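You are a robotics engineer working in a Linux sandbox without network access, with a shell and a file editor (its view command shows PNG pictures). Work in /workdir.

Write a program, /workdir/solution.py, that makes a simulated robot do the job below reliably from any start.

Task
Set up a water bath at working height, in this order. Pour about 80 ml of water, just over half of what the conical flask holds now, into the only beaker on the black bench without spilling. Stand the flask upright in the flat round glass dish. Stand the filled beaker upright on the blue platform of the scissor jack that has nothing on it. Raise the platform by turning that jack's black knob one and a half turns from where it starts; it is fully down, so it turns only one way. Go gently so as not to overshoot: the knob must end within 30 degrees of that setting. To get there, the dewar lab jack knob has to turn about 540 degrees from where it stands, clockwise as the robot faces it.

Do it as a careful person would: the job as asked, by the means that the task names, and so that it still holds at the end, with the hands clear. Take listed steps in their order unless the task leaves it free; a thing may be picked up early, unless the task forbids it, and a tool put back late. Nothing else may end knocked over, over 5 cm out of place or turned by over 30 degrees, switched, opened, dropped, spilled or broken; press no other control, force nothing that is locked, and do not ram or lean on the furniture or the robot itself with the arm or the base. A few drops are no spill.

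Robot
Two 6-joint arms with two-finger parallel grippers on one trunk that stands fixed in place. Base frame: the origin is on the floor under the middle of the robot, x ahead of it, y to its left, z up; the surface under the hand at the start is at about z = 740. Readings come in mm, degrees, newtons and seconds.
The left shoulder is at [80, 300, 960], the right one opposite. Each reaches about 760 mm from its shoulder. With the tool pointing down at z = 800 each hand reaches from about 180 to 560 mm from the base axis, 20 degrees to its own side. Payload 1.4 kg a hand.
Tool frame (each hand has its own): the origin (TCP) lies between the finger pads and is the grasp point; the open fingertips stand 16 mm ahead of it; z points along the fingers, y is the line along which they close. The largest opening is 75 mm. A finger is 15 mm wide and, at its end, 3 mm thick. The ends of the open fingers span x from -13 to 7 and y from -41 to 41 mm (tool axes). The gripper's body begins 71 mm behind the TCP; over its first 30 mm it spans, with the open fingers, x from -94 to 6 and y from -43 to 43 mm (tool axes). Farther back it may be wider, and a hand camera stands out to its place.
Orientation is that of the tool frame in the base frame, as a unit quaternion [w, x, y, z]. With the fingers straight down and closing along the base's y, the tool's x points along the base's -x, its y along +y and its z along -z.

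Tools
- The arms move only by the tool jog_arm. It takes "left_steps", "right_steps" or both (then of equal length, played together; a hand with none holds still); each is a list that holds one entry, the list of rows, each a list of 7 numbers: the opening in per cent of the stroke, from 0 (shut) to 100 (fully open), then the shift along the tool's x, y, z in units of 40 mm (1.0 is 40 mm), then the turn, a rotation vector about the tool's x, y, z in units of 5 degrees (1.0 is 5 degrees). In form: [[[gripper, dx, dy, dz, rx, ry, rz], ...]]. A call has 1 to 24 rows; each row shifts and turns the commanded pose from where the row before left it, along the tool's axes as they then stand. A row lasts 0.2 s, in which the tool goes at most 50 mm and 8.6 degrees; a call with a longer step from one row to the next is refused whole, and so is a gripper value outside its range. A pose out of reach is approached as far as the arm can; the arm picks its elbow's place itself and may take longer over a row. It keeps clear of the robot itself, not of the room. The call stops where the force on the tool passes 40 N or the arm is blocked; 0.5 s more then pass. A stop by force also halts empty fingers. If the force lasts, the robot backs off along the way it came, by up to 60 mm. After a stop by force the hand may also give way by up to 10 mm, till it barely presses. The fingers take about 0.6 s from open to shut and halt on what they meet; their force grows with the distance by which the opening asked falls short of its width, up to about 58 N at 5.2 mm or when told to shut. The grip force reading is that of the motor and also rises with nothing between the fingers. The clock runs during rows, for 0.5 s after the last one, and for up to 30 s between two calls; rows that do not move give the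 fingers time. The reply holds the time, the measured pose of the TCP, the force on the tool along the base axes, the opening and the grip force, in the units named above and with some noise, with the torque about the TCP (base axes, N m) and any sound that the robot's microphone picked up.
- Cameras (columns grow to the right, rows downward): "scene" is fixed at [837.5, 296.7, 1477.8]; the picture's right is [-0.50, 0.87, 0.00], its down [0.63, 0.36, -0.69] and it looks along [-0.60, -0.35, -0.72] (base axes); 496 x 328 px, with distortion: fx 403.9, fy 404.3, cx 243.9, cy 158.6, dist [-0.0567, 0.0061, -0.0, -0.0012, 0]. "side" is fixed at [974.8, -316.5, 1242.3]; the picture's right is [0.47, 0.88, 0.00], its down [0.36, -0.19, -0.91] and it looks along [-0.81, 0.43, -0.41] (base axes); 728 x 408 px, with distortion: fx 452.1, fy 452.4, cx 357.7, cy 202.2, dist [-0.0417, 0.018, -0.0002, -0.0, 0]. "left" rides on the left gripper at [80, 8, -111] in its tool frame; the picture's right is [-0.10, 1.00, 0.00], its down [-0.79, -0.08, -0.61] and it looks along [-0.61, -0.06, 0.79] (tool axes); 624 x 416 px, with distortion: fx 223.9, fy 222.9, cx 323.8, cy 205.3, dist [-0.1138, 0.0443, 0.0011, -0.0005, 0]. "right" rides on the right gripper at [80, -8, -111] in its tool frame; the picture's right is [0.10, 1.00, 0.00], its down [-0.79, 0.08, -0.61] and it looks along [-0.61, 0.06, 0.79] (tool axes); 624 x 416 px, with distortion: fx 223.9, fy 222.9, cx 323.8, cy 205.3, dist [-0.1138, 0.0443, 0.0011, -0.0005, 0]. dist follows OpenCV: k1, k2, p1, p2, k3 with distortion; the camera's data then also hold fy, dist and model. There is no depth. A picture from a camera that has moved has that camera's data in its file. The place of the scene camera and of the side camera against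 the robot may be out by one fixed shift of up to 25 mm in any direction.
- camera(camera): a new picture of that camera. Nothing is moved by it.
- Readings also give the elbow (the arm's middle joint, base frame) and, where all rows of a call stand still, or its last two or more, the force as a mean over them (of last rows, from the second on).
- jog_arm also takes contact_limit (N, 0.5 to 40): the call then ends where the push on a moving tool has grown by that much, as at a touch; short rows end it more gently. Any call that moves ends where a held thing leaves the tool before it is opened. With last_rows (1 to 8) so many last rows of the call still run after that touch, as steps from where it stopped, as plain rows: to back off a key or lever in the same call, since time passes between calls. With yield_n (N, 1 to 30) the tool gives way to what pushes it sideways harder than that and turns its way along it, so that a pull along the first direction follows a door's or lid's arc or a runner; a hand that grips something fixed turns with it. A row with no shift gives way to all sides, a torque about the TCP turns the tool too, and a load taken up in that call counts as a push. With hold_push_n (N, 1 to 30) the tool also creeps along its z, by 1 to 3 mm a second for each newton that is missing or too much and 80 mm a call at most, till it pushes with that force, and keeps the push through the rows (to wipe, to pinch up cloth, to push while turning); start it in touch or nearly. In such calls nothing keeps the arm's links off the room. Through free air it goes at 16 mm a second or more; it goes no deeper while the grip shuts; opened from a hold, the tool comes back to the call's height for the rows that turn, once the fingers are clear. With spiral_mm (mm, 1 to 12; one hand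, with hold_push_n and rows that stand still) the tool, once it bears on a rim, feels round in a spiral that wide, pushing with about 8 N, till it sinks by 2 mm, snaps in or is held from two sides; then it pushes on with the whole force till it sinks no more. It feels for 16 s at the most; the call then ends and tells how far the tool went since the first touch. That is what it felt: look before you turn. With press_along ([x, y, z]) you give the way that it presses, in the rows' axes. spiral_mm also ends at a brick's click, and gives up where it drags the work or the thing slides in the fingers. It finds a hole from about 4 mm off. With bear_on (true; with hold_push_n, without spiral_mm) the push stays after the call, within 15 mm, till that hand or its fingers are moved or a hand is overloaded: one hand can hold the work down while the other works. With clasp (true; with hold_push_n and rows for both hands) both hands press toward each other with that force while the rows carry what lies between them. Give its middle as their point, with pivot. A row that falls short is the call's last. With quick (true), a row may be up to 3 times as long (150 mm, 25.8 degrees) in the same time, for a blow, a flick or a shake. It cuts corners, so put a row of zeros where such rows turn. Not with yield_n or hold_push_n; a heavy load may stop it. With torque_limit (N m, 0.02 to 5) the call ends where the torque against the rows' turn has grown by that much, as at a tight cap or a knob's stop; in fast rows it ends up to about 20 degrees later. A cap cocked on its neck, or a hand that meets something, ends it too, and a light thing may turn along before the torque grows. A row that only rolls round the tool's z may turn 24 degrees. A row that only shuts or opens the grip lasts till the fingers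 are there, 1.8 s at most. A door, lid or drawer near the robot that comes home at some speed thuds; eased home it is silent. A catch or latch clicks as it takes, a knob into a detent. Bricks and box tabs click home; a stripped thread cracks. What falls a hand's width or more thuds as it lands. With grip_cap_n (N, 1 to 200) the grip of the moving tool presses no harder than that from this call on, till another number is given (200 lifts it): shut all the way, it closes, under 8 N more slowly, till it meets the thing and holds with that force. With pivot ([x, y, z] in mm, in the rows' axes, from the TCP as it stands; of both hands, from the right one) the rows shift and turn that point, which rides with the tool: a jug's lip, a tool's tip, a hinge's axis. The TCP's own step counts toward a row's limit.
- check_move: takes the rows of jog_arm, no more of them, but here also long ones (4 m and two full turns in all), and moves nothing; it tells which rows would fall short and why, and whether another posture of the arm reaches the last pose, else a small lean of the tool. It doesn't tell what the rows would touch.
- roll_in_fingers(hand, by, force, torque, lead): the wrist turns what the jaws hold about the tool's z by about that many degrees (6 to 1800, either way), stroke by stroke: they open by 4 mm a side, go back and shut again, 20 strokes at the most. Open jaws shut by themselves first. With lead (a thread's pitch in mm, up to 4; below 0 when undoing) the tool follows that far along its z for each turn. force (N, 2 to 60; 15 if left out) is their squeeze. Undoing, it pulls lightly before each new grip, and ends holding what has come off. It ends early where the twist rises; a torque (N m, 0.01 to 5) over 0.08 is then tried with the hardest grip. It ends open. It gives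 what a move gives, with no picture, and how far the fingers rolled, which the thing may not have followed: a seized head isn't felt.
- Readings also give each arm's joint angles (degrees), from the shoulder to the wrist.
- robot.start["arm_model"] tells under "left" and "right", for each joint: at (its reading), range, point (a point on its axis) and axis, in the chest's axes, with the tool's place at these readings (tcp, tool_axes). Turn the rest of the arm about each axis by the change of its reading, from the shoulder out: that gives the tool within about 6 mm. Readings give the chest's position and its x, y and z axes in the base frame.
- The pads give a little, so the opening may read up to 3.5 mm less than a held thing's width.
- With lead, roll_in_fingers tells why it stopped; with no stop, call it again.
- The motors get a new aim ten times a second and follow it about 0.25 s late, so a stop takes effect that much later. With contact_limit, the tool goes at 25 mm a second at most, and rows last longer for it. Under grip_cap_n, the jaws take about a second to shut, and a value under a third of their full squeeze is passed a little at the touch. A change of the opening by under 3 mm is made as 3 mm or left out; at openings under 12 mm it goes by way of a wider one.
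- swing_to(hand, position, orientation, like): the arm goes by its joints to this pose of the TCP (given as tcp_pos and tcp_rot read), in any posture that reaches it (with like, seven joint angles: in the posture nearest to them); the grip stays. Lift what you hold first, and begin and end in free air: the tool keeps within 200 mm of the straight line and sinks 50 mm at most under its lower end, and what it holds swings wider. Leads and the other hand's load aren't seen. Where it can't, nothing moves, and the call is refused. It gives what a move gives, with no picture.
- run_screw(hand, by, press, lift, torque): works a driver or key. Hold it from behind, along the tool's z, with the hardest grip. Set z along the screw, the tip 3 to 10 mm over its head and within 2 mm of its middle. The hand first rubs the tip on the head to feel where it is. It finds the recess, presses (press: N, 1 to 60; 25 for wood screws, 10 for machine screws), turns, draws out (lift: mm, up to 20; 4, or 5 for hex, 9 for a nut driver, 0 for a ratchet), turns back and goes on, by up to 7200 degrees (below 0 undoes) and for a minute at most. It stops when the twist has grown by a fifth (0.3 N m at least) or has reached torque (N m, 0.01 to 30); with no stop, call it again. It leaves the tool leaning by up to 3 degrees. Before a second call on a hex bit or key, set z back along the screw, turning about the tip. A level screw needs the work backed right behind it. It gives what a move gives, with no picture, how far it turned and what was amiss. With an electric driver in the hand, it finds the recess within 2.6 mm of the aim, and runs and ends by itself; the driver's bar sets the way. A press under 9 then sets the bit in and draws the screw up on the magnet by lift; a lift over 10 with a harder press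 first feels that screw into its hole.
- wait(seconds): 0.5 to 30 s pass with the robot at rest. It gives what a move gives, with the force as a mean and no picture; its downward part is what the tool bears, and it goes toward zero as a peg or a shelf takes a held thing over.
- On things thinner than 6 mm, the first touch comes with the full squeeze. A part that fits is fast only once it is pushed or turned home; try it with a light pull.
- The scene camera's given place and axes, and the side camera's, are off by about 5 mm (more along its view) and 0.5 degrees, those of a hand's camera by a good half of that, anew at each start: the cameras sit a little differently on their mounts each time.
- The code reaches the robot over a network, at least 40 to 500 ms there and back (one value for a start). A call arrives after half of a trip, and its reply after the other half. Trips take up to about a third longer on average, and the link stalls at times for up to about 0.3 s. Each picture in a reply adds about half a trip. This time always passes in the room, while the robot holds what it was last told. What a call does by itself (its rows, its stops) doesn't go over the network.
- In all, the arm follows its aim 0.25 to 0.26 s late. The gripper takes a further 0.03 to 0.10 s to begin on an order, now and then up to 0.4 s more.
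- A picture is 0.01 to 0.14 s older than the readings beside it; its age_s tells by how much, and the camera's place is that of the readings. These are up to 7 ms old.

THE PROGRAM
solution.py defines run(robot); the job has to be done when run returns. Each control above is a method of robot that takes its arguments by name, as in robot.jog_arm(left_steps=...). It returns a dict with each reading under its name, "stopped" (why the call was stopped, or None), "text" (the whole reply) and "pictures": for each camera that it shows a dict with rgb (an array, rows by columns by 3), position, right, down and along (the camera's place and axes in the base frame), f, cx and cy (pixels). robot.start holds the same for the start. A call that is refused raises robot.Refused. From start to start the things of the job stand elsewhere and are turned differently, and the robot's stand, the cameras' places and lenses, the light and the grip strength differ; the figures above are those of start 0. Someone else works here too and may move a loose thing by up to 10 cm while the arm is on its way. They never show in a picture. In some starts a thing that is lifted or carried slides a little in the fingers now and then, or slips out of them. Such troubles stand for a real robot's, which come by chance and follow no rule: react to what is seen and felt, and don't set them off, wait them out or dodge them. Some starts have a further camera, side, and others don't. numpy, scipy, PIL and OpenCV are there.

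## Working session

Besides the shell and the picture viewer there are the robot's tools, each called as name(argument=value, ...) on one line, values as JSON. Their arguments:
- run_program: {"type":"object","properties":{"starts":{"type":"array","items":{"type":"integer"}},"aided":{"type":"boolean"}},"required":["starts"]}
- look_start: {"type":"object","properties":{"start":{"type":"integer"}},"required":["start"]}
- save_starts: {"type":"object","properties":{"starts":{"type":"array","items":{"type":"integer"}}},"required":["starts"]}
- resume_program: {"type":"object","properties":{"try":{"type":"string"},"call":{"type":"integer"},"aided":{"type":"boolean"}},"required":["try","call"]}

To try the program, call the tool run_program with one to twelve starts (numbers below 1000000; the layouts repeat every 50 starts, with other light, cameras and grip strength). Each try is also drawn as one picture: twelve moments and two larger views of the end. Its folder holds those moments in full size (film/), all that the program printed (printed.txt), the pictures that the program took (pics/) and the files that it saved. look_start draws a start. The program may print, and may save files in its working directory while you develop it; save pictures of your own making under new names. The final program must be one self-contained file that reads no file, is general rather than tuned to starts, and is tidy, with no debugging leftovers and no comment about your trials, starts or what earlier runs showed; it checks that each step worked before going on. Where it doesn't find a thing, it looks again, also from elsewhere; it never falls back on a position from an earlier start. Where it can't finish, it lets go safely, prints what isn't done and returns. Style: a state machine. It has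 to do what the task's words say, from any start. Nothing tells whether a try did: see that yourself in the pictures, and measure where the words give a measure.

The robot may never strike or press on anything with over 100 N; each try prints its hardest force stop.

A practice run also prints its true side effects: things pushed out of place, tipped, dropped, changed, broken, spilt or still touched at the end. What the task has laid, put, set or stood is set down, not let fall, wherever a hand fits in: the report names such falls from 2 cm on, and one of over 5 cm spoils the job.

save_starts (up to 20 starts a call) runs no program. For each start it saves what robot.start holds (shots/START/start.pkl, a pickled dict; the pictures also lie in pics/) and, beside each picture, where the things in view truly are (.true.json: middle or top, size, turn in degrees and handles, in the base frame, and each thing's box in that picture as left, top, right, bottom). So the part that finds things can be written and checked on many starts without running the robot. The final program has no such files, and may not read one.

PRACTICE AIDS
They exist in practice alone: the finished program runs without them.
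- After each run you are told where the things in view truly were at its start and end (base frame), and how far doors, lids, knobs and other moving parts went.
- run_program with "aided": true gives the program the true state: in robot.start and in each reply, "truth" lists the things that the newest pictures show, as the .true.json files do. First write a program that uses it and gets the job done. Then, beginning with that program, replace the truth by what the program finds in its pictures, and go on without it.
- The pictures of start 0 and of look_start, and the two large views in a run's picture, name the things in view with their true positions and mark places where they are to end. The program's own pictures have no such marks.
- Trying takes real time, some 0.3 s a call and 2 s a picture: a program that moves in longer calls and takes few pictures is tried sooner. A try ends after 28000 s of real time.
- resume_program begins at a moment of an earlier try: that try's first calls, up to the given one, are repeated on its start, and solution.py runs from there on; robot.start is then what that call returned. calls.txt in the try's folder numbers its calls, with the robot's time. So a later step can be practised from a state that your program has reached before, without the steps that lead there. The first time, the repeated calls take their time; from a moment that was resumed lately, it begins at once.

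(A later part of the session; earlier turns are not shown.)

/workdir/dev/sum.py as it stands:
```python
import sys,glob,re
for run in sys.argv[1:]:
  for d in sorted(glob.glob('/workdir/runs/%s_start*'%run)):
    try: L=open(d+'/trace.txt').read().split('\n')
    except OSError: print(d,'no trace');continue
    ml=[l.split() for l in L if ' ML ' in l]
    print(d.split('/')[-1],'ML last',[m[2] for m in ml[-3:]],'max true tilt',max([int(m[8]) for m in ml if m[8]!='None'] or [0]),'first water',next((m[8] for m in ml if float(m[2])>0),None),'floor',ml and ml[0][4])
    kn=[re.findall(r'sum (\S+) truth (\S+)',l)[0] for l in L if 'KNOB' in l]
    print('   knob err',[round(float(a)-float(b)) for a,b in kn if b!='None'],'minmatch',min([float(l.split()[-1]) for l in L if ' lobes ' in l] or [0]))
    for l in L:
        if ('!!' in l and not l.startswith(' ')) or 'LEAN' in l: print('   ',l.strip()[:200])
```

run_program(starts=[239,176,180,189,139,186,187,188], aided=true)

```text
start 239: the program ran to its end; ended at 813 s after 557 calls; force stops 0; side effects: none; picture: runs/064_start239/film.png
truly, at the start (base frame, mm): conical flask middle [527.0, -269.0, 812.0], turned -59.0 degrees; lab beaker middle [328.0, 82.0, 787.0], turned 160.0 degrees; petri dish middle [407.0, -271.0, 747.0], turned 83.0 degrees; dewar lab jack top top [480.0, -50.0, 796.0], turned -90.0 degrees; dewar lab jack knob middle [383.0, -50.0, 768.0], turned to -0.0 degrees (shut 0.0, open 5040.0); lid middle [540.0, 310.0, 829.0], turned -90.0 degrees; lid middle [540.0, 390.0, 829.0], turned -90.0 degrees; silica sand jar middle [540.0, 310.0, 786.0], turned -90.0 degrees; wiping cloth middle [357.0, 428.0, 741.0], its own corners [[234.0, 554.0, 741.0], [230.0, 315.0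, 741.0], [471.0, 308.0, 741.0], [476.0, 547.0, 741.0]], 100% lying open; silica gel jar middle [540.0, 390.0, 786.0], turned -90.0 degrees; soapy water tray middle [528.0, -450.0, 761.0], turned -90.0 degrees; front organiser lid middle [647.0, 227.0, 896.0], turned to -0.0 degrees (shut 0.0, open 100.0); dewar lab jack thrust collar middle [390.0, -50.0, 768.0], slid to -0.0 (shut -2.0, open 70.0); dewar lab jack upper inner arm middle [448.0, -50.0, 779.0], turned to -0.0 degrees (shut -2.0, open 62.0); dewar lab jack platform middle [480.0, -50.0, 793.0], slid to -0.0 (shut 0.0, open 126.0); dewar lab jack lower inner arm middle [436.0, -50.0, 764.0], turned to -0.0 degrees (shut -2.0, open 62.0)
truly, at the end (base frame, mm): conical flask middle [407.0, -272.0, 824.0], turned -51.0 degrees; lab beaker middle [486.0, -54.0, 857.0], turned -161.0 degrees; petri dish middle [407.0, -272.0, 747.0], turned 80.0 degrees; dewar lab jack top top [479.0, -50.0, 809.0], turned -90.0 degrees; dewar lab jack knob middle [383.0, -50.0, 775.0], turned to 540.1 degrees (shut 0.0, open 5040.0); lid middle [540.0, 310.0, 829.0], turned -90.0 degrees; lid middle [540.0, 390.0, 829.0], turned -90.0 degrees; front organiser lid middle [647.0, 227.0, 896.0], turned to -0.0 degrees (shut 0.0, open 100.0); silica sand jar middle [540.0, 310.0, 786.0], turned -90.0 degrees; silica gel jar middle [540.0, 390.0, 786.0], turned -90.0 degrees; soapy water tray middle [528.0, -450.0, 761.0], turned -90.0 degrees; slit foam collar middle [715.0, -436.0, 907.0]; wiping cloth middle [357.0, 428.0, 741.0], its own corners [[234.0, 554.0, 741.0], [230.0, 315.0, 741.0], [471.0, 308.0, 741.0], [476.0, 547.0, 741.0]], 100% lying open; foam pad middle [712.0, -434.0, 882.0]; second organiser lid middle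 [704.0, 227.0, 896.0], turned to -0.0 degrees (shut 0.0, open 100.0); ultrasonic cleaner lid middle [712.0, -446.0, 867.0], turned to -0.0 degrees (shut 0.0, open 100.0)
truly, parts that move: dewar lab jack knob turns from 0 (shut) to 5040 (open) degrees: -0 at the start, -0 to 540.1 on the way, 540.1 at the end; front organiser lid turns from 0 (shut) to 100 (open) degrees: -0 at the start, -0 to -0 on the way, -0 at the end; dewar lab jack thrust collar slides from -2 (shut) to 70 (open) mm: -0 at the start, -0 to 6.8 on the way, 6.8 at the end; dewar lab jack upper inner arm turns from -2 (shut) to 62 (open) degrees: -0 at the start, -0 to 4.9 on the way, 4.9 at the end; dewar lab jack platform slides from 0 (shut) to 126 (open) mm: -0 at the start, -0 to 13.5 on the way, 13.5 at the end; dewar lab jack lower inner arm turns from -2 (shut) to 62 (open) degrees: -0 at the start, -0 to 2.4 on the way, 2.4 at the end; dewar lab jack upper outer arm turns from -2 (shut) to 62 (open) degrees: -0 at the start, -0 to 4.9 on the way, 4.9 at the end; dewar lab jack lower outer arm turns from -2 (shut) to 62 (open) degrees: -0 at the start, -0 to 4.9 on the way, 4.9 at the end
Trouble: the right arm was stopped: it found no way there; nothing moved

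start 176: the program ran to its end; ended at 906 s after 540 calls; force stops 0; side effects: none; picture: runs/064_start176/film.png
truly, at the start (base frame, mm): conical flask middle [550.0, -206.0, 812.0], turned 134.0 degrees; lab beaker middle [475.0, 331.0, 787.0], turned 108.0 degrees; petri dish middle [400.0, -279.0, 747.0], turned 58.0 degrees; dewar lab jack top top [530.0, 50.0, 796.0], turned -90.0 degrees; dewar lab jack knob middle [433.0, 50.0, 768.0], turned to -0.0 degrees (shut 0.0, open 5040.0); lid middle [590.0, 410.0, 829.0], turned -90.0 degrees; soapy water tray middle [578.0, -350.0, 761.0], turned -90.0 degrees; silica sand jar middle [590.0, 410.0, 786.0], turned -90.0 degrees; lab thermometer middle [310.0, -500.0, 745.0], turned -90.0 degrees; wiping cloth middle [407.0, 528.0, 741.0], its own corners [[284.0, 654.0, 741.0], [280.0, 415.0, 741.0], [521.0, 408.0, 741.0], [526.0, 647.0, 741.0]], 100% lying open; lid middle [590.0, 490.0, 829.0], turned -90.0 degrees; dewar lab jack thrust collar middle [440.0, 50.0, 768.0], slid to -0.0 (shut -2.0, open 70.0); marker pen middle [380.0, -550.0, 749.0], turned -90.0 degrees; silica gel jar middle [590.0, 490.0, 786.0], turned -90.0 degrees; dewar lab jack lower inner arm middle [486.0, 50.0, 764.0], turned to -0.0 degrees (shut -2.0, open 62.0); dewar lab jack platform middle [530.0, 50.0, 793.0], slid to -0.0 (shut 0.0, open 126.0)
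truly, at the end (base frame, mm): conical flask middle [399.0, -280.0, 824.0], turned 133.0 degrees; lab beaker middle [529.0, 47.0, 857.0], turned 86.0 degrees; petri dish middle [400.0, -280.0, 747.0], turned 57.0 degrees; dewar lab jack top top [528.0, 50.0, 809.0], turned -90.0 degrees; dewar lab jack knob middle [432.0, 50.0, 775.0], turned to 537.2 degrees (shut 0.0, open 5040.0); lid middle [590.0, 410.0, 829.0], turned -90.0 degrees; lid middle [590.0, 490.0, 829.0], turned -90.0 degrees; front organiser lid middle [697.0, 327.0, 896.0], turned to -0.0 degrees (shut 0.0, open 100.0); silica sand jar middle [590.0, 410.0, 786.0], turned -90.0 degrees; soapy water tray middle [578.0, -350.0, 761.0], turned -90.0 degrees; silica gel jar middle [590.0, 490.0, 786.0], turned -90.0 degrees; wiping cloth middle [407.0, 528.0, 741.0], its own corners [[284.0, 654.0, 741.0], [280.0, 415.0, 741.0], [521.0, 408.0, 741.0], [526.0, 647.0, 741.0]], 100% lying open; lab thermometer middle [310.0, -500.0, 745.0], turned -90.0 degrees; second organiser lid middle [754.0, 327.0, 896.0], turned to -0.0 degrees (shut 0.0, open 100.0); slit foam collar middle [765.0, -336.0, 907.0]; marker pen middle [380.0, -550.0, 749.0], turned -90.0 degrees
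truly, parts that move: dewar lab jack knob turns from 0 (shut) to 5040 (open) degrees: -0 at the start, -0 to 537.2 on the way, 537.2 at the end; dewar lab jack thrust collar slides from -2 (shut) to 70 (open) mm: -0 at the start, -0 to 6.8 on the way, 6.8 at the end; dewar lab jack lower inner arm turns from -2 (shut) to 62 (open) degrees: -0 at the start, -0 to 2.4 on the way, 2.4 at the end; dewar lab jack platform slides from 0 (shut) to 126 (open) mm: -0 at the start, -0 to 13.4 on the way, 13.4 at the end; front organiser lid turns from 0 (shut) to 100 (open) degrees: -0 at the start, -0 to -0 on the way, -0 at the end; dewar lab jack upper outer arm turns from -2 (shut) to 62 (open) degrees: -0 at the start, -0 to 4.8 on the way, 4.8 at the end; dewar lab jack lower outer arm turns from -2 (shut) to 62 (open) degrees: -0 at the start, -0 to 4.8 on the way, 4.8 at the end; second organiser lid turns from 0 (shut) to 100 (open) degrees: -0 at the start, -0 to -0 on the way, -0 at the end

start 180: the program ran to its end; ended at 766 s after 548 calls; force stops 0; side effects: none; picture: runs/064_start180/film.png
truly, at the start (base frame, mm): conical flask middle [515.0, -221.0, 812.0], turned 97.0 degrees; lab beaker middle [304.0, 182.0, 787.0], turned -132.0 degrees; petri dish middle [338.0, -236.0, 747.0], turned 28.0 degrees; dewar lab jack top top [480.0, 50.0, 796.0], turned -90.0 degrees; dewar lab jack knob middle [383.0, 50.0, 768.0], turned to -0.0 degrees (shut 0.0, open 5040.0); lid middle [540.0, 410.0, 829.0], turned -90.0 degrees; soapy water tray middle [528.0, -350.0, 761.0], turned -90.0 degrees; silica sand jar middle [540.0, 410.0, 786.0], turned -90.0 degrees; lid middle [540.0, 490.0, 829.0], turned -90.0 degrees; front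 organiser lid middle [647.0, 327.0, 896.0], turned to -0.0 degrees (shut 0.0, open 100.0); silica gel jar middle [540.0, 490.0, 786.0], turned -90.0 degrees; wiping cloth middle [357.0, 528.0, 741.0], its own corners [[234.0, 654.0, 741.0], [230.0, 415.0, 741.0], [471.0, 408.0, 741.0], [476.0, 647.0, 741.0]], 100% lying open; dewar lab jack upper inner arm middle [448.0, 50.0, 779.0], turned to -0.0 degrees (shut -2.0, open 62.0); dewar lab jack thrust collar middle [390.0, 50.0, 768.0], slid to -0.0 (shut -2.0, open 70.0); dewar lab jack platform middle [480.0, 50.0, 793.0], slid to -0.0 (shut 0.0, open 126.0); dewar lab jack lower inner arm middle [436.0, 50.0, 764.0], turned to -0.0 degrees (shut -2.0, open 62.0)
truly, at the end (base frame, mm): conical flask middle [342.0, -237.0, 824.0], turned 69.0 degrees; lab beaker middle [478.0, 52.0, 857.0], turned -87.0 degrees; petri dish middle [343.0, -237.0, 747.0], turned 27.0 degrees; dewar lab jack top top [477.0, 50.0, 809.0], turned -90.0 degrees; dewar lab jack knob middle [381.0, 50.0, 775.0], turned to 540.2 degrees (shut 0.0, open 5040.0); lid middle [540.0, 410.0, 829.0], turned -90.0 degrees; front organiser lid middle [647.0, 327.0, 896.0], turned to -0.0 degrees (shut 0.0, open 100.0); lid middle [540.0, 490.0, 829.0], turned -90.0 degrees; silica sand jar middle [540.0, 410.0, 786.0], turned -90.0 degrees; soapy water tray middle [528.0, -350.0, 761.0], turned -90.0 degrees; second organiser lid middle [704.0, 327.0, 896.0], turned to -0.0 degrees (shut 0.0, open 100.0); slit foam collar middle [715.0, -336.0, 907.0]; silica gel jar middle [540.0, 490.0, 786.0], turned -90.0 degrees; foam pad middle [712.0, -334.0, 882.0]; ultrasonic cleaner lid middle [712.0, -346.0, 867.0], turned to -0.0 degrees (shut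 0.0, open 100.0); wiping cloth middle [357.0, 528.0, 741.0], its own corners [[234.0, 654.0, 741.0], [230.0, 415.0, 741.0], [471.0, 408.0, 741.0], [476.0, 647.0, 741.0]], 100% lying open
truly, parts that move: dewar lab jack knob turns from 0 (shut) to 5040 (open) degrees: -0 at the start, -0 to 540.4 on the way, 540.2 at the end; front organiser lid turns from 0 (shut) to 100 (open) degrees: -0 at the start, -0 to -0 on the way, -0 at the end; dewar lab jack upper inner arm turns from -2 (shut) to 62 (open) degrees: -0 at the start, -0 to 4.9 on the way, 4.9 at the end; dewar lab jack thrust collar slides from -2 (shut) to 70 (open) mm: -0 at the start, -0 to 6.8 on the way, 6.8 at the end; dewar lab jack platform slides from 0 (shut) to 126 (open) mm: -0 at the start, -0 to 13.5 on the way, 13.5 at the end; dewar lab jack lower inner arm turns from -2 (shut) to 62 (open) degrees: -0 at the start, -0 to 2.4 on the way, 2.4 at the end; second organiser lid turns from 0 (shut) to 100 (open) degrees: -0 at the start, -0 to -0 on the way, -0 at the end; dewar lab jack upper outer arm turns from -2 (shut) to 62 (open) degrees: -0 at the start, -0 to 4.9 on the way, 4.9 at the end
Trouble: the flask has slid in the fingers

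start 189: the program ran to its end; ended at 834 s after 463 calls; force stops 0; side effects: none; picture: runs/064_start189/film.png
truly, at the start (base frame, mm): conical flask middle [527.0, -269.0, 812.0], turned -59.0 degrees; lab beaker middle [328.0, 82.0, 787.0], turned 160.0 degrees; petri dish middle [407.0, -271.0, 747.0], turned 83.0 degrees; dewar lab jack top top [480.0, -50.0, 796.0], turned -90.0 degrees; dewar lab jack knob middle [383.0, -50.0, 768.0], turned to -0.0 degrees (shut 0.0, open 5040.0); lid middle [540.0, 310.0, 829.0], turned -90.0 degrees; lid middle [540.0, 390.0, 829.0], turned -90.0 degrees; silica sand jar middle [540.0, 310.0, 786.0], turned -90.0 degrees; wiping cloth middle [357.0, 428.0, 741.0], its own corners [[234.0, 554.0, 741.0], [230.0, 315.0, 741.0], [471.0, 308.0, 741.0], [476.0, 547.0, 741.0]], 100% lying open; silica gel jar middle [540.0, 390.0, 786.0], turned -90.0 degrees; soapy water tray middle [528.0, -450.0, 761.0], turned -90.0 degrees; front organiser lid middle [647.0, 227.0, 896.0], turned to -0.0 degrees (shut 0.0, open 100.0); dewar lab jack thrust collar middle [390.0, -50.0, 768.0], slid to -0.0 (shut -2.0, open 70.0); dewar lab jack upper inner arm middle [448.0, -50.0, 779.0], turned to -0.0 degrees (shut -2.0, open 62.0); dewar lab jack platform middle [480.0, -50.0, 793.0], slid to -0.0 (shut 0.0, open 126.0); dewar lab jack lower inner arm middle [436.0, -50.0, 764.0], turned to -0.0 degrees (shut -2.0, open 62.0)
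truly, at the end (base frame, mm): conical flask middle [407.0, -272.0, 824.0], turned -48.0 degrees; lab beaker middle [483.0, -53.0, 857.0], turned -175.0 degrees; petri dish middle [406.0, -272.0, 747.0], turned 83.0 degrees; dewar lab jack top top [479.0, -50.0, 809.0], turned -90.0 degrees; dewar lab jack knob middle [383.0, -51.0, 775.0], turned to 538.8 degrees (shut 0.0, open 5040.0); lid middle [540.0, 390.0, 829.0], turned -90.0 degrees; lid middle [540.0, 310.0, 829.0], turned -90.0 degrees; front organiser lid middle [647.0, 227.0, 896.0], turned to -0.0 degrees (shut 0.0, open 100.0); silica gel jar middle [540.0, 390.0, 786.0], turned -90.0 degrees; silica sand jar middle [540.0, 310.0, 786.0], turned -90.0 degrees; slit foam collar middle [715.0, -436.0, 907.0]; soapy water tray middle [528.0, -450.0, 761.0], turned -90.0 degrees; wiping cloth middle [357.0, 428.0, 741.0], its own corners [[234.0, 554.0, 741.0], [230.0, 315.0, 741.0], [471.0, 308.0, 741.0], [476.0, 547.0, 741.0]], 100% lying open; foam pad middle [712.0, -434.0, 882.0]; ultrasonic cleaner lid middle [712.0, -446.0, 867.0], turned to -0.0 degrees (shut 0.0, open 100.0); second organiser lid middle [704.0, 227.0, 896.0], turned to -0.0 degrees (shut 0.0, open 100.0)
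truly, parts that move: dewar lab jack knob turns from 0 (shut) to 5040 (open) degrees: -0 at the start, -0 to 538.8 on the way, 538.8 at the end; front organiser lid turns from 0 (shut) to 100 (open) degrees: -0 at the start, -0 to -0 on the way, -0 at the end; dewar lab jack thrust collar slides from -2 (shut) to 70 (open) mm: -0 at the start, -0 to 6.8 on the way, 6.8 at the end; dewar lab jack upper inner arm turns from -2 (shut) to 62 (open) degrees: -0 at the start, -0 to 4.8 on the way, 4.8 at the end; dewar lab jack platform slides from 0 (shut) to 126 (open) mm: -0 at the start, -0 to 13.5 on the way, 13.5 at the end; dewar lab jack lower inner arm turns from -2 (shut) to 62 (open) degrees: -0 at the start, -0 to 2.4 on the way, 2.4 at the end; dewar lab jack upper outer arm turns from -2 (shut) to 62 (open) degrees: -0 at the start, -0 to 4.8 on the way, 4.8 at the end; dewar lab jack lower outer arm turns from -2 (shut) to 62 (open) degrees: -0 at the start, -0 to 4.8 on the way, 4.8 at the end

start 139: the program ran to its end; ended at 1121 s after 794 calls; force stops 0; side effects: none; picture: runs/064_start139/film.png
truly, at the start (base frame, mm): conical flask middle [527.0, -269.0, 812.0], turned -59.0 degrees; lab beaker middle [328.0, 82.0, 787.0], turned 160.0 degrees; petri dish middle [407.0, -271.0, 747.0], turned 83.0 degrees; dewar lab jack top top [480.0, -50.0, 796.0], turned -90.0 degrees; dewar lab jack knob middle [383.0, -50.0, 768.0], turned to -0.0 degrees (shut 0.0, open 5040.0); lid middle [540.0, 310.0, 829.0], turned -90.0 degrees; lid middle [540.0, 390.0, 829.0], turned -90.0 degrees; silica sand jar middle [540.0, 310.0, 786.0], turned -90.0 degrees; wiping cloth middle [357.0, 428.0, 741.0], its own corners [[234.0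, 554.0, 741.0], [230.0, 315.0, 741.0], [471.0, 308.0, 741.0], [476.0, 547.0, 741.0]], 100% lying open; silica gel jar middle [540.0, 390.0, 786.0], turned -90.0 degrees; soapy water tray middle [528.0, -450.0, 761.0], turned -90.0 degrees; front organiser lid middle [647.0, 227.0, 896.0], turned to -0.0 degrees (shut 0.0, open 100.0); dewar lab jack thrust collar middle [390.0, -50.0, 768.0], slid to -0.0 (shut -2.0, open 70.0); dewar lab jack platform middle [480.0, -50.0, 793.0], slid to -0.0 (shut 0.0, open 126.0); dewar lab jack lower inner arm middle [436.0, -50.0, 764.0], turned to -0.0 degrees (shut -2.0, open 62.0); dewar lab jack upper outer arm middle [512.0, -50.0, 779.0], turned to -0.0 degrees (shut -2.0, open 62.0)
truly, at the end (base frame, mm): conical flask middle [413.0, -274.0, 824.0], turned -63.0 degrees; lab beaker middle [477.0, -49.0, 857.0], turned -169.0 degrees; petri dish middle [414.0, -274.0, 747.0], turned 78.0 degrees; dewar lab jack top top [479.0, -50.0, 809.0], turned -90.0 degrees; dewar lab jack knob middle [383.0, -50.0, 775.0], turned to 538.5 degrees (shut 0.0, open 5040.0); lid middle [540.0, 310.0, 829.0], turned -90.0 degrees; lid middle [540.0, 390.0, 829.0], turned -90.0 degrees; front organiser lid middle [647.0, 227.0, 896.0], turned to -0.0 degrees (shut 0.0, open 100.0); silica sand jar middle [540.0, 310.0, 786.0], turned -90.0 degrees; soapy water tray middle [528.0, -450.0, 761.0], turned -90.0 degrees; slit foam collar middle [715.0, -436.0, 907.0]; wiping cloth middle [357.0, 428.0, 741.0], its own corners [[234.0, 554.0, 741.0], [230.0, 315.0, 741.0], [471.0, 308.0, 741.0], [476.0, 547.0, 741.0]], 100% lying open; foam pad middle [712.0, -434.0, 882.0]; second organiser lid middle [704.0, 227.0, 896.0], turned to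 -0.0 degrees (shut 0.0, open 100.0); ultrasonic cleaner lid middle [712.0, -446.0, 867.0], turned to -0.0 degrees (shut 0.0, open 100.0); ultrasonic cleaner start key middle [704.0, -343.0, 815.0], slid to -0.0 (shut 0.0, open 2.0)
truly, parts that move: dewar lab jack knob turns from 0 (shut) to 5040 (open) degrees: -0 at the start, -0 to 538.5 on the way, 538.5 at the end; front organiser lid turns from 0 (shut) to 100 (open) degrees: -0 at the start, -0 to -0 on the way, -0 at the end; dewar lab jack thrust collar slides from -2 (shut) to 70 (open) mm: -0 at the start, -0 to 6.8 on the way, 6.8 at the end; dewar lab jack platform slides from 0 (shut) to 126 (open) mm: -0 at the start, -0 to 13.5 on the way, 13.5 at the end; dewar lab jack lower inner arm turns from -2 (shut) to 62 (open) degrees: -0 at the start, -0 to 2.4 on the way, 2.4 at the end; dewar lab jack upper outer arm turns from -2 (shut) to 62 (open) degrees: -0 at the start, -0 to 4.8 on the way, 4.8 at the end; second organiser lid turns from 0 (shut) to 100 (open) degrees: -0 at the start, -0 to -0 on the way, -0 at the end; dewar lab jack lower outer arm turns from -2 (shut) to 62 (open) degrees: -0 at the start, -0 to 4.8 on the way, 4.8 at the end
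Trouble: the flask does not sit in the dish
Trouble: the flask does not sit in the dish
Trouble: the flask has slid in the fingers
Trouble: the flask has slid in the fingers

start 186: the program ran to its end; ended at 624 s after 453 calls; force stops 0; side effects: none; picture: runs/064_start186/film.png
truly, at the start (base frame, mm): conical flask middle [545.0, -232.0, 812.0], turned -170.0 degrees; lab beaker middle [388.0, 228.0, 787.0], turned -163.0 degrees; petri dish middle [361.0, -258.0, 747.0], turned -71.0 degrees; dewar lab jack top top [530.0, 0.0, 796.0], turned -90.0 degrees; dewar lab jack knob middle [433.0, 0.0, 768.0], turned to -0.0 degrees (shut 0.0, open 5040.0); lid middle [590.0, 360.0, 829.0], turned -90.0 degrees; silica sand jar middle [590.0, 360.0, 786.0], turned -90.0 degrees; wiping cloth middle [407.0, 478.0, 741.0], its own corners [[284.0, 604.0, 741.0], [280.0, 365.0, 741.0], [521.0, 358.0, 741.0], [526.0, 597.0, 741.0]], 100% lying open; soapy water tray middle [578.0, -400.0, 761.0], turned -90.0 degrees; lid middle [590.0, 440.0, 829.0], turned -90.0 degrees; silica gel jar middle [590.0, 440.0, 786.0], turned -90.0 degrees; front organiser lid middle [697.0, 277.0, 896.0], turned to -0.0 degrees (shut 0.0, open 100.0); lab thermometer middle [310.0, -550.0, 745.0], turned -90.0 degrees; dewar lab jack thrust collar middle [440.0, 0.0, 768.0], slid to -0.0 (shut -2.0, open 70.0); marker pen middle [380.0, -600.0, 749.0], turned -90.0 degrees; dewar lab jack lower inner arm middle [486.0, 0.0, 764.0], turned to -0.0 degrees (shut -2.0, open 62.0)
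truly, at the end (base frame, mm): conical flask middle [362.0, -258.0, 824.0], turned -170.0 degrees; lab beaker middle [531.0, -2.0, 857.0], turned -144.0 degrees; petri dish middle [362.0, -258.0, 747.0], turned -72.0 degrees; dewar lab jack top top [530.0, 0.0, 809.0], turned -90.0 degrees; dewar lab jack knob middle [434.0, 0.0, 775.0], turned to 538.2 degrees (shut 0.0, open 5040.0); lid middle [590.0, 360.0, 829.0], turned -90.0 degrees; lid middle [590.0, 440.0, 829.0], turned -90.0 degrees; front organiser lid middle [697.0, 277.0, 896.0], turned to -0.0 degrees (shut 0.0, open 100.0); silica sand jar middle [590.0, 360.0, 786.0], turned -90.0 degrees; soapy water tray middle [578.0, -400.0, 761.0], turned -90.0 degrees; silica gel jar middle [590.0, 440.0, 786.0], turned -90.0 degrees; wiping cloth middle [407.0, 478.0, 741.0], its own corners [[284.0, 604.0, 741.0], [280.0, 365.0, 741.0], [521.0, 358.0, 741.0], [526.0, 597.0, 741.0]], 100% lying open; slit foam collar middle [765.0, -386.0, 907.0]; foam pad middle [762.0, -384.0, 882.0]; second organiser lid middle [754.0, 277.0, 896.0], turned to -0.0 degrees (shut 0.0, open 100.0); ultrasonic cleaner lid middle [762.0, -396.0, 867.0], turned to -0.0 degrees (shut 0.0, open 100.0)
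truly, parts that move: dewar lab jack knob turns from 0 (shut) to 5040 (open) degrees: -0 at the start, -0 to 538.2 on the way, 538.2 at the end; front organiser lid turns from 0 (shut) to 100 (open) degrees: -0 at the start, -0 to -0 on the way, -0 at the end; dewar lab jack thrust collar slides from -2 (shut) to 70 (open) mm: -0 at the start, -0 to 6.8 on the way, 6.8 at the end; dewar lab jack lower inner arm turns from -2 (shut) to 62 (open) degrees: -0 at the start, -0 to 2.4 on the way, 2.4 at the end; second organiser lid turns from 0 (shut) to 100 (open) degrees: -0 at the start, -0 to -0 on the way, -0 at the end; dewar lab jack platform slides from 0 (shut) to 126 (open) mm: -0 at the start, -0 to 13.5 on the way, 13.5 at the end; dewar lab jack upper outer arm turns from -2 (shut) to 62 (open) degrees: -0 at the start, -0 to 4.8 on the way, 4.8 at the end; dewar lab jack lower outer arm turns from -2 (shut) to 62 (open) degrees: -0 at the start, -0 to 4.8 on the way, 4.8 at the end

start 187: the program ran to its end; ended at 836 s after 594 calls; force stops 0; side effects: none; picture: runs/064_start187/film.png
truly, at the start (base frame, mm): conical flask middle [502.0, -302.0, 812.0], turned 21.0 degrees; lab beaker middle [385.0, 142.0, 787.0], turned 78.0 degrees; petri dish middle [275.0, -220.0, 747.0], turned -74.0 degrees; dewar lab jack top top [480.0, -50.0, 796.0], turned -90.0 degrees; dewar lab jack knob middle [383.0, -50.0, 768.0], turned to -0.0 degrees (shut 0.0, open 5040.0); lab thermometer middle [260.0, -600.0, 745.0], turned -90.0 degrees; lid middle [540.0, 310.0, 829.0], turned -90.0 degrees; marker pen middle [330.0, -650.0, 749.0], turned -90.0 degrees; lid middle [540.0, 390.0, 829.0], turned -90.0 degrees; silica sand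 jar middle [540.0, 310.0, 786.0], turned -90.0 degrees; silica gel jar middle [540.0, 390.0, 786.0], turned -90.0 degrees; wiping cloth middle [357.0, 428.0, 741.0], its own corners [[234.0, 554.0, 741.0], [230.0, 315.0, 741.0], [471.0, 308.0, 741.0], [476.0, 547.0, 741.0]], 100% lying open; front organiser lid middle [647.0, 227.0, 896.0], turned to -0.0 degrees (shut 0.0, open 100.0); soapy water tray middle [528.0, -450.0, 761.0], turned -90.0 degrees; second organiser lid middle [704.0, 227.0, 896.0], turned to -0.0 degrees (shut 0.0, open 100.0); water jug middle [335.0, -895.0, 845.0], turned -140.0 degrees
truly, at the end (base frame, mm): conical flask middle [279.0, -219.0, 824.0], turned 2.0 degrees; lab beaker middle [480.0, -54.0, 857.0], turned 103.0 degrees; petri dish middle [279.0, -219.0, 747.0], turned -76.0 degrees; dewar lab jack top top [479.0, -50.0, 809.0], turned -90.0 degrees; dewar lab jack knob middle [383.0, -50.0, 775.0], turned to 538.7 degrees (shut 0.0, open 5040.0); lid middle [540.0, 310.0, 829.0], turned -90.0 degrees; lid middle [540.0, 390.0, 829.0], turned -90.0 degrees; front organiser lid middle [647.0, 227.0, 896.0], turned to -0.0 degrees (shut 0.0, open 100.0); silica sand jar middle [540.0, 310.0, 786.0], turned -90.0 degrees; silica gel jar middle [540.0, 390.0, 786.0], turned -90.0 degrees; wiping cloth middle [357.0, 428.0, 741.0], its own corners [[234.0, 554.0, 741.0], [230.0, 315.0, 741.0], [471.0, 308.0, 741.0], [476.0, 547.0, 741.0]], 100% lying open; slit foam collar middle [715.0, -436.0, 907.0]; second organiser lid middle [704.0, 227.0, 896.0], turned to -0.0 degrees (shut 0.0, open 100.0); soapy water tray middle [528.0, -450.0, 761.0], turned -90.0 degrees; foam pad middle [712.0, -434.0, 882.0]; ultrasonic cleaner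 lid middle [712.0, -446.0, 867.0], turned to -0.0 degrees (shut 0.0, open 100.0)
truly, parts that move: dewar lab jack knob turns from 0 (shut) to 5040 (open) degrees: -0 at the start, -0 to 538.7 on the way, 538.7 at the end; front organiser lid turns from 0 (shut) to 100 (open) degrees: -0 at the start, -0 to -0 on the way, -0 at the end; second organiser lid turns from 0 (shut) to 100 (open) degrees: -0 at the start, -0 to -0 on the way, -0 at the end; dewar lab jack platform slides from 0 (shut) to 126 (open) mm: -0 at the start, -0 to 13.5 on the way, 13.5 at the end; dewar lab jack upper inner arm turns from -2 (shut) to 62 (open) degrees: -0 at the start, -0 to 4.8 on the way, 4.8 at the end; dewar lab jack thrust collar slides from -2 (shut) to 70 (open) mm: -0 at the start, -0 to 6.8 on the way, 6.8 at the end; dewar lab jack lower inner arm turns from -2 (shut) to 62 (open) degrees: -0 at the start, -0 to 2.4 on the way, 2.4 at the end; dewar lab jack upper outer arm turns from -2 (shut) to 62 (open) degrees: -0 at the start, -0 to 4.8 on the way, 4.8 at the end
Trouble: the flask has slid in the fingers
Trouble: the flask has slid in the fingers

start 188: the program ran to its end; ended at 809 s after 525 calls; force stops 0; side effects: none; picture: runs/064_start188/film.png
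truly, at the start (base frame, mm): conical flask middle [606.0, -218.0, 812.0], turned 97.0 degrees; lab beaker middle [443.0, 261.0, 787.0], turned 137.0 degrees; petri dish middle [315.0, -207.0, 747.0], turned -89.0 degrees; dewar lab jack top top [530.0, 0.0, 796.0], turned -90.0 degrees; dewar lab jack knob middle [433.0, 0.0, 768.0], turned to -0.0 degrees (shut 0.0, open 5040.0); lid middle [590.0, 360.0, 829.0], turned -90.0 degrees; silica sand jar middle [590.0, 360.0, 786.0], turned -90.0 degrees; wiping cloth middle [407.0, 478.0, 741.0], its own corners [[284.0, 604.0, 741.0], [280.0, 365.0, 741.0], [521.0, 358.0, 741.0], [526.0, 597.0, 741.0]], 100% lying open; lid middle [590.0, 440.0, 829.0], turned -90.0 degrees; soapy water tray middle [578.0, -400.0, 761.0], turned -90.0 degrees; silica gel jar middle [590.0, 440.0, 786.0], turned -90.0 degrees; front organiser lid middle [697.0, 277.0, 896.0], turned to -0.0 degrees (shut 0.0, open 100.0); lab thermometer middle [310.0, -550.0, 745.0], turned -90.0 degrees; dewar lab jack thrust collar middle [440.0, 0.0, 768.0], slid to -0.0 (shut -2.0, open 70.0); marker pen middle [380.0, -600.0, 749.0], turned -90.0 degrees; dewar lab jack lower inner arm middle [486.0, 0.0, 764.0], turned to -0.0 degrees (shut -2.0, open 62.0)
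truly, at the end (base frame, mm): conical flask middle [315.0, -201.0, 824.0], turned 167.0 degrees; lab beaker middle [529.0, -2.0, 857.0], turned 133.0 degrees; petri dish middle [315.0, -201.0, 747.0], turned -92.0 degrees; dewar lab jack top top [529.0, 0.0, 809.0], turned -90.0 degrees; dewar lab jack knob middle [433.0, 0.0, 775.0], turned to 539.6 degrees (shut 0.0, open 5040.0); lid middle [590.0, 360.0, 829.0], turned -90.0 degrees; lid middle [590.0, 440.0, 829.0], turned -90.0 degrees; front organiser lid middle [697.0, 277.0, 896.0], turned to -0.0 degrees (shut 0.0, open 100.0); silica sand jar middle [590.0, 360.0, 786.0], turned -90.0 degrees; silica gel jar middle [590.0, 440.0, 786.0], turned -90.0 degrees; wiping cloth middle [407.0, 478.0, 741.0], its own corners [[284.0, 604.0, 741.0], [280.0, 365.0, 741.0], [521.0, 358.0, 741.0], [526.0, 597.0, 741.0]], 100% lying open; soapy water tray middle [578.0, -400.0, 761.0], turned -90.0 degrees; second organiser lid middle [754.0, 277.0, 896.0], turned to -0.0 degrees (shut 0.0, open 100.0); slit foam collar middle [765.0, -386.0, 907.0]; foam pad middle [762.0, -384.0, 882.0]; lab thermometer middle [310.0, -550.0, 745.0], turned -90.0 degrees
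truly, parts that move: dewar lab jack knob turns from 0 (shut) to 5040 (open) degrees: -0 at the start, -0 to 539.6 on the way, 539.6 at the end; front organiser lid turns from 0 (shut) to 100 (open) degrees: -0 at the start, -0 to -0 on the way, -0 at the end; dewar lab jack thrust collar slides from -2 (shut) to 70 (open) mm: -0 at the start, -0 to 6.8 on the way, 6.8 at the end; dewar lab jack lower inner arm turns from -2 (shut) to 62 (open) degrees: -0 at the start, -0 to 2.4 on the way, 2.4 at the end; second organiser lid turns from 0 (shut) to 100 (open) degrees: -0 at the start, -0 to -0 on the way, -0 at the end; dewar lab jack platform slides from 0 (shut) to 126 (open) mm: -0 at the start, -0 to 13.5 on the way, 13.5 at the end; dewar lab jack upper outer arm turns from -2 (shut) to 62 (open) degrees: -0 at the start, -0 to 4.8 on the way, 4.8 at the end; dewar lab jack lower outer arm turns from -2 (shut) to 62 (open) degrees: -0 at the start, -0 to 4.8 on the way, 4.8 at the end
Trouble: the flask cannot be gripped where it stands
```

```bash
cd /workdir; python3 dev/sum.py 064 | cut -c1-220; echo; grep -n -B6 -A14 '!!' runs/064_start239/trace.txt | cut -c1-190 | head -50; grep -n "swing_to" runs/064_start239/calls.txt | head -30 | cut -c1-120
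```

```text
064_start139 ML last ['77.5', '77.5', '77.5'] max true tilt 90 first water 84 floor 3.25
   knob err [0, 2, 1, 2, 2, 1, 1, 2, 1, 2, 2, 1, 1, 2, 2, 1, 1, 2] minmatch 0.69
    340 LEAN m 1.14 [ 384.03 -280.19  751.5 ] [-1.  5.  0.] true 4
    340 check_flask !! Trouble('the flask does not sit in the dish')
    480 LEAN m 1.12 [ 387.84 -282.91  751.5 ] [-2.  5.  0.] true 2
    480 check_flask !! Trouble('the flask does not sit in the dish')
    559 stand_flask !! Trouble('the flask has slid in the fingers')
    635 stand_flask !! Trouble('the flask has slid in the fingers')
    777 LEAN m 1.15 [ 399.53 -281.7   751.5 ] [ 1. -1.  0.] true 2
064_start176 ML last ['85.4', '84.5', '84.5'] max true tilt 90 first water 84 floor 3.25
   knob err [0, 2, 3, 3, 4, 2, 2, 2, 2, 3, 3, 3, 2, 2, 3, 3, 3] minmatch 0.65
    397 LEAN m 1.14 [ 402.73 -279.14  751.5 ] [ 0. -1.  0.] true 3
064_start180 ML last ['83.6', '83.6', '83.6'] max true tilt 90 first water 83 floor 3.75
   knob err [0, 0, 1, 0, 0, 1, 0, 0, -1, 0, 0, 0, 1, 0, 0, 0, -1] minmatch 0.7
    322 stand_flask !! Trouble('the flask has slid in the fingers')
    462 LEAN m 1.09 [ 332.06 -238.84  751.5 ] [0. 0. 0.] true 1
064_start186 ML last ['81.0', '81.0', '81.0'] max true tilt 89 first water 83 floor 2.75
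   knob err [0, 1, -1, 0, 1, 0, 0, 0, -1, 1, 0, 0, 1, 0, -1, -2, 1, -1] minmatch 0.71
    309 LEAN m 1.07 [ 353.56 -263.91  751.5 ] [-1.  2.  0.] true 1
064_start187 ML last ['81.0', '81.9', '81.9'] max true tilt 90 first water 83 floor 2.75
   knob err [0, -1, -3, -1, -2, -2, -1, -1, -2, -1, -2, -1, 0, -2, -2, -2, 0, -1] minmatch 0.67
    278 stand_flask !! Trouble('the flask has slid in the fingers')
    357 stand_flask !! Trouble('the flask has slid in the fingers')
    505 LEAN m 1.14 [ 277.04 -216.71  751.5 ] [-1.  0.  0.] true 1
064_start188 ML last ['78.4', '77.5', '77.5'] max true tilt 89 first water 83 floor 3.00
   knob err [0, 0, -1, -1, 0, -1, 0, -1, -1, 0, -1, 0, 0, -1, 0, -1, 0, 0] minmatch 0.7
    295 stand_flask !! Trouble('the flask cannot be gripped where it stands')
    428 LEAN m 1.11 [ 325.16 -197.28  751.5 ] [1. 1. 0.] true 2
064_start189 ML last ['81.0', '81.9', '81.0'] max true tilt 90 first water 83 floor 4.00
   knob err [0, 1, 0, 1, 1, 0, 1, 0, 0, 1, 1, 1, 1, -1, 1, 0, 1, 0] minmatch 0.8
    392 LEAN m 1.13 [ 385.61 -283.04  751.5 ] [-2.  4.  0.] true 2
064_start239 ML last ['81.0', '80.1', '80.1'] max true tilt 90 first water 83 floor 3.75
   knob err [0, 2, 0, 0, 1, 0, 0, 0, 1, 0, 1, 0, 0, 1, 1, 0, 0, 1] minmatch 0.62
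    115 pour !! Trouble('the right arm was stopped: it found no way there; nothing moved')
    472 LEAN m 1.16 [ 389.11 -281.46  751.5 ] [-1.  1.  0.] true 0

5-69 arrange [] -> pour 
6-      74 spot ['flask'] -> [ 512.06 -277.93  740.  ] 
7-    92 FIT flask foot shift [-6.2  1.  -2.8] ddip -3.0 m 0.30 true tilt 1
8-    92 FIT flask foot shift [  6.6  -1.  -11.9] ddip 3.0 m -0.14 true tilt 1
9-    92 check_grip ['right'] ->  [(35.8, np.float64(15.3))]
10-  92 take ['right', 'flask', 15] -> None [(35.8, np.float64(15.3))]
11:  115 carry !! Trouble('the right arm was stopped: it found no way there; nothing moved')
12:115 pour !! Trouble('the right arm was stopped: it found no way there; nothing moved')
13-  116 free_hand ['left'] -> None 
14-      137 FIT flask foot shift [-6.2 -1.  -2.8] ddip -3.0 m 0.18 true tilt 4
15-      137 FIT flask foot shift [ -0.    1.  -13.5] ddip 0.0 m -0.14 true tilt 4
16-        145 touch_down ['right', 14] -> 742.5314517283922 
17-      145 lower ['right'] -> True 
18-      151 let_go ['right'] -> None [('conical', [537.0, -274.0, 812.0], 0), ('lab bea', [328.0, 82.0, 787.0], 0), ('petri d', [407.0, -271.0, 747.0], 0)]
19-    151 stand ['right'] -> None 
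20-  151 free_hand ['right'] -> None 
21-  189 survey [] -> None {'beaker': [317.4, 77.5, 740.0], 'dish': [390.4, -280.2, 740.0], 'flask': [518.7, -284.9, 740.0]}
22-189 recover [] -> next_step 
23-    196 spot ['beaker'] -> [316.95  76.72 740.  ] 
24-  196 locate ['beaker', 'left'] -> [316.95  76.72 740.  ] 
25-196 arrange [] -> pour 
26-      202 spot ['flask'] -> [ 520.67 -282.92  740.  ] 
3:3 3.9 s swing_to
6:6 7.8 s swing_to
84:84 118.0 s swing_to
```

```bash
cd /workdir && grep -v "ML \|lobes\|read_knob\|spot " runs/064_start139/trace.txt | awk '$1>330' | cut -c1-200 | head -120
```

```text
    333 let_go ['right'] -> None [('conical', [407.0, -273.0, 824.0], 4), ('lab bea', [328.0, 82.0, 787.0], 0), ('petri d', [405.0, -273.0, 747.0], 0)]
  333 seat_flask ['right'] -> None 
333 stand_flask [] -> check_flask 
340 LEAN m 1.14 [ 384.03 -280.19  751.5 ] [-1.  5.  0.] true 4
340 check_flask !! Trouble('the flask does not sit in the dish')
  342 free_hand ['left'] -> None 
  343 free_hand ['right'] -> None 
349 recover [] -> next_step 
349 stand_flask [] -> lift_flask_off 
  372 FIT flask foot shift [-0.   0.  -1.5] ddip 0.0 m 1.00 true tilt 0
  372 FIT flask foot shift [  9.4   1.  -16.2] ddip 4.0 m 0.79 true tilt 0
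  372 FIT flask foot shift [-1.  0.  0.] ddip -0.5 m 1.28 true tilt 0
  372 check_grip ['right'] ->  [(34.3, np.float64(54.2))]
372 take ['right', 'flask', 55] -> None [(34.3, np.float64(54.2))]
    382 FIT flask foot shift [-0.   1.   1.5] ddip 0.0 m 1.00 true tilt 1
    382 FIT flask foot shift [  9.3   1.  -14.7] ddip 4.0 m 0.62 true tilt 1
    382 FIT flask foot shift [-1.  1.  0.] ddip -0.5 m 1.19 true tilt 1
      389 touch_down ['right', 14] -> 742.1203758128362 
    389 lower ['right'] -> True 
    394 let_go ['right'] -> None [('conical', [310.0, -348.0, 812.0], 0), ('lab bea', [328.0, 82.0, 787.0], 0), ('petri d', [405.0, -272.0, 747.0], 0)]
  394 stand ['right'] -> None 
394 put_flask_back [] -> next_step 
  398 locate ['dish', 'right'] -> [ 386.53 -278.94  740.  ] 
    418 FIT flask foot shift [0.  0.  4.5] ddip 0.0 m 1.09 true tilt 0
    418 FIT flask foot shift [ 14.    0.  -17.3] ddip 6.0 m 0.66 true tilt 0
    418 FIT flask foot shift [2. 0. 0.] ddip 1.0 m 1.17 true tilt 0
    418 check_grip ['right'] ->  [(36.4, np.float64(55.9))]
  418 take ['right', 'flask', 55] -> None [(36.4, np.float64(55.9))]
    428 FIT flask foot shift [-3.9 -1.   4.6] ddip -2.0 m 1.01 true tilt 1
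    428 FIT flask foot shift [  9.   -1.  -13.2] ddip 4.0 m 0.61 true tilt 1
    428 FIT flask foot shift [ 0.  -0.5  0. ] ddip 0.0 m 1.13 true tilt 1
    428 check_grip ['right'] ->  [(36.4, np.float64(55.9))]
  428 aim_at_dish ['right'] -> [ 386.78 -282.44  740.  ] 
    435 FIT flask foot shift [ 0.  -1.   1.5] ddip 0.0 m 0.99 true tilt 1
    435 FIT flask foot shift [  9.1  -1.  -14.7] ddip 4.0 m 0.76 true tilt 1
    435 FIT flask foot shift [ 0. -2.  0.] ddip 0.0 m 1.20 true tilt 1
    435 check_grip ['right'] ->  [(36.4, np.float64(55.9))]
    444 touch_down ['right'] -> 748.7874173020292 
    473 let_go ['right'] -> None [('conical', [407.0, -273.0, 824.0], 2), ('lab bea', [328.0, 82.0, 787.0], 0), ('petri d', [407.0, -273.0, 747.0], 0)]
  473 seat_flask ['right'] -> None 
473 stand_flask [] -> check_flask 
480 LEAN m 1.12 [ 387.84 -282.91  751.5 ] [-2.  5.  0.] true 2
480 check_flask !! Trouble('the flask does not sit in the dish')
  482 free_hand ['left'] -> None 
  483 free_hand ['right'] -> None 
489 recover [] -> next_step 
489 stand_flask [] -> lift_flask_off 
  513 FIT flask foot shift [ 0.  1. -3.] ddip 0.0 m 1.02 true tilt 3
  513 FIT flask foot shift [  4.5   1.  -11.9] ddip 2.0 m 0.91 true tilt 3
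  513 FIT flask foot shift [-2.   1.5  0. ] ddip -1.0 m 1.29 true tilt 3
  513 check_grip ['right'] ->  [(34.0, np.float64(54.3))]
513 take ['right', 'flask', 55] -> None [(34.0, np.float64(54.3))]
    520 FIT flask foot shift [0.  0.  1.5] ddip 0.0 m 1.08 true tilt 5
    520 FIT flask foot shift [  9.    1.  -11.6] ddip 4.0 m 0.94 true tilt 5
    520 FIT flask foot shift [1. 0. 0.] ddip 0.5 m 1.32 true tilt 5
      528 touch_down ['right', 14] -> 743.514285219697 
    528 lower ['right'] -> True 
    534 let_go ['right'] -> None [('conical', [313.0, -209.0, 812.0], 0), ('lab bea', [328.0, 82.0, 787.0], 0), ('petri d', [407.0, -273.0, 747.0], 0)]
  534 stand ['right'] -> None 
534 put_flask_back [] -> next_step 
  538 locate ['dish', 'right'] -> [ 389.84 -280.41  740.  ] 
    559 FIT flask foot shift [-4.2 -1.  -6. ] ddip -2.0 m 0.52 true tilt 2
    559 FIT flask foot shift [  4.9  -1.  -23.9] ddip 2.0 m 0.73 true tilt 2
    559 check_grip !! Trouble('the flask has slid in the fingers')
  559 take !! Trouble('the flask has slid in the fingers')
559 stand_flask !! Trouble('the flask has slid in the fingers')
  561 free_hand ['left'] -> None 
        567 touch_down ['right', 14] -> 741.3091851227091 
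      567 lower ['right'] -> True 
      572 let_go ['right'] -> None [('conical', [302.0, -206.0, 812.0], 0), ('lab bea', [328.0, 82.0, 787.0], 0), ('petri d', [407.0, -273.0, 747.0], 0)]
    572 stand ['right'] -> None 
  572 free_hand ['right'] -> None 
  607 survey [] -> None {'beaker': [316.3, 78.3, 740.0], 'dish': [389.6, -280.1, 740.0], 'flask': [286.6, -212.6, 740.0]}
607 recover [] -> next_step 
  614 locate ['dish', 'right'] -> [ 390.62 -281.37  740.  ] 
    635 check_grip !! Trouble('the flask has slid in the fingers')
  635 take !! Trouble('the flask has slid in the fingers')
635 stand_flask !! Trouble('the flask has slid in the fingers')
  637 free_hand ['left'] -> None 
        644 touch_down ['right', 14] -> 737.8375870282405 
      644 lower ['right'] -> True 
      650 let_go ['right'] -> None [('conical', [299.0, -204.0, 812.0], 0), ('lab bea', [328.0, 82.0, 787.0], 0), ('petri d', [407.0, -273.0, 747.0], 0)]
    650 stand ['right'] -> None 
  650 free_hand ['right'] -> None 
  685 survey [] -> None {'beaker': [316.4, 77.9, 740.0], 'dish': [390.1, -281.5, 740.0], 'flask': [283.8, -209.5, 740.0]}
685 recover [] -> next_step 
  692 locate ['dish', 'right'] -> [ 390.59 -281.23  740.  ] 
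    713 FIT flask foot shift [ 0.   1.  -1.5] ddip 0.0 m 1.05 true tilt 1
    713 FIT flask foot shift [  4.5   1.  -11.9] ddip 2.0 m 0.91 true tilt 1
    713 FIT flask foot shift [-1.   0.5  0. ] ddip -0.5 m 1.29 true tilt 1
    713 check_grip ['right'] ->  [(34.7, np.float64(54.3))]
  713 take ['right', 'flask', 55] -> None [(34.7, np.float64(54.3))]
    725 FIT flask foot shift [ 0.  -1.  -1.5] ddip 0.0 m 1.00 true tilt 0
    725 FIT flask foot shift [  9.1   1.  -14.7] ddip 4.0 m 0.69 true tilt 0
    725 FIT flask foot shift [-1.  -0.5  0. ] ddip -0.5 m 1.22 true tilt 0
    725 check_grip ['right'] ->  [(34.7, np.float64(53.8))]
  725 aim_at_dish ['right'] -> [ 389.34 -284.23  740.  ] 
    732 FIT flask foot shift [-0.  -1.   1.5] ddip 0.0 m 1.00 true tilt 1
    732 FIT flask foot shift [  8.9   1.  -11.7] ddip 4.0 m 0.81 true tilt 1
    732 FIT flask foot shift [ 1.  -0.5 -0. ] ddip 0.5 m 1.17 true tilt 1
    732 check_grip ['right'] ->  [(34.7, np.float64(54.3))]
    743 touch_down ['right'] -> 751.9781288804554 
    770 let_go ['right'] -> None [('conical', [413.0, -274.0, 824.0], 2), ('lab bea', [328.0, 82.0, 787.0], 0), ('petri d', [414.0, -274.0, 747.0], 0)]
  770 seat_flask ['right'] -> None 
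770 stand_flask [] -> check_flask 
777 LEAN m 1.15 [ 399.53 -281.7   751.5 ] [ 1. -1.  0.] true 2
781 check_flask [] -> step_done 
  785 locate ['beaker', 'left'] -> [315.9   78.94 740.  ] 
    809 FIT beaker foot shift [-0.  0. -3.] ddip 0.0 m 0.91 true tilt 1
    809 FIT beaker foot shift [ 12.9   1.  -10.6] ddip 12.0 m 0.18 true tilt 1
    809 check_grip ['left'] ->  [(69.4, np.float64(34.9))]
  809 take ['left', 'beaker', 35] -> None [(69.4, np.float64(34.9))]
    820 FIT beaker foot shift [-2.  1. -6.] ddip -2.0 m 0.81 true tilt 2
    820 FIT beaker foot shift [ 12.9   1.  -10.6] ddip 12.0 m 0.37 true tilt 2
      828 touch_down ['left', 14] -> 799.2214340086751 
    828 lower ['left'] -> True 
    833 let_go ['left'] -> None [('conical', [413.0, -274.0, 824.0], 2), ('lab bea', [478.0, -49.0, 843.0], 0), ('petri d', [414.0, -274.0, 747.0], 0)]
  833 stand ['left'] -> None 
833 stand_beaker [] -> check_beaker 
836 check_beaker [] -> step_done 
```

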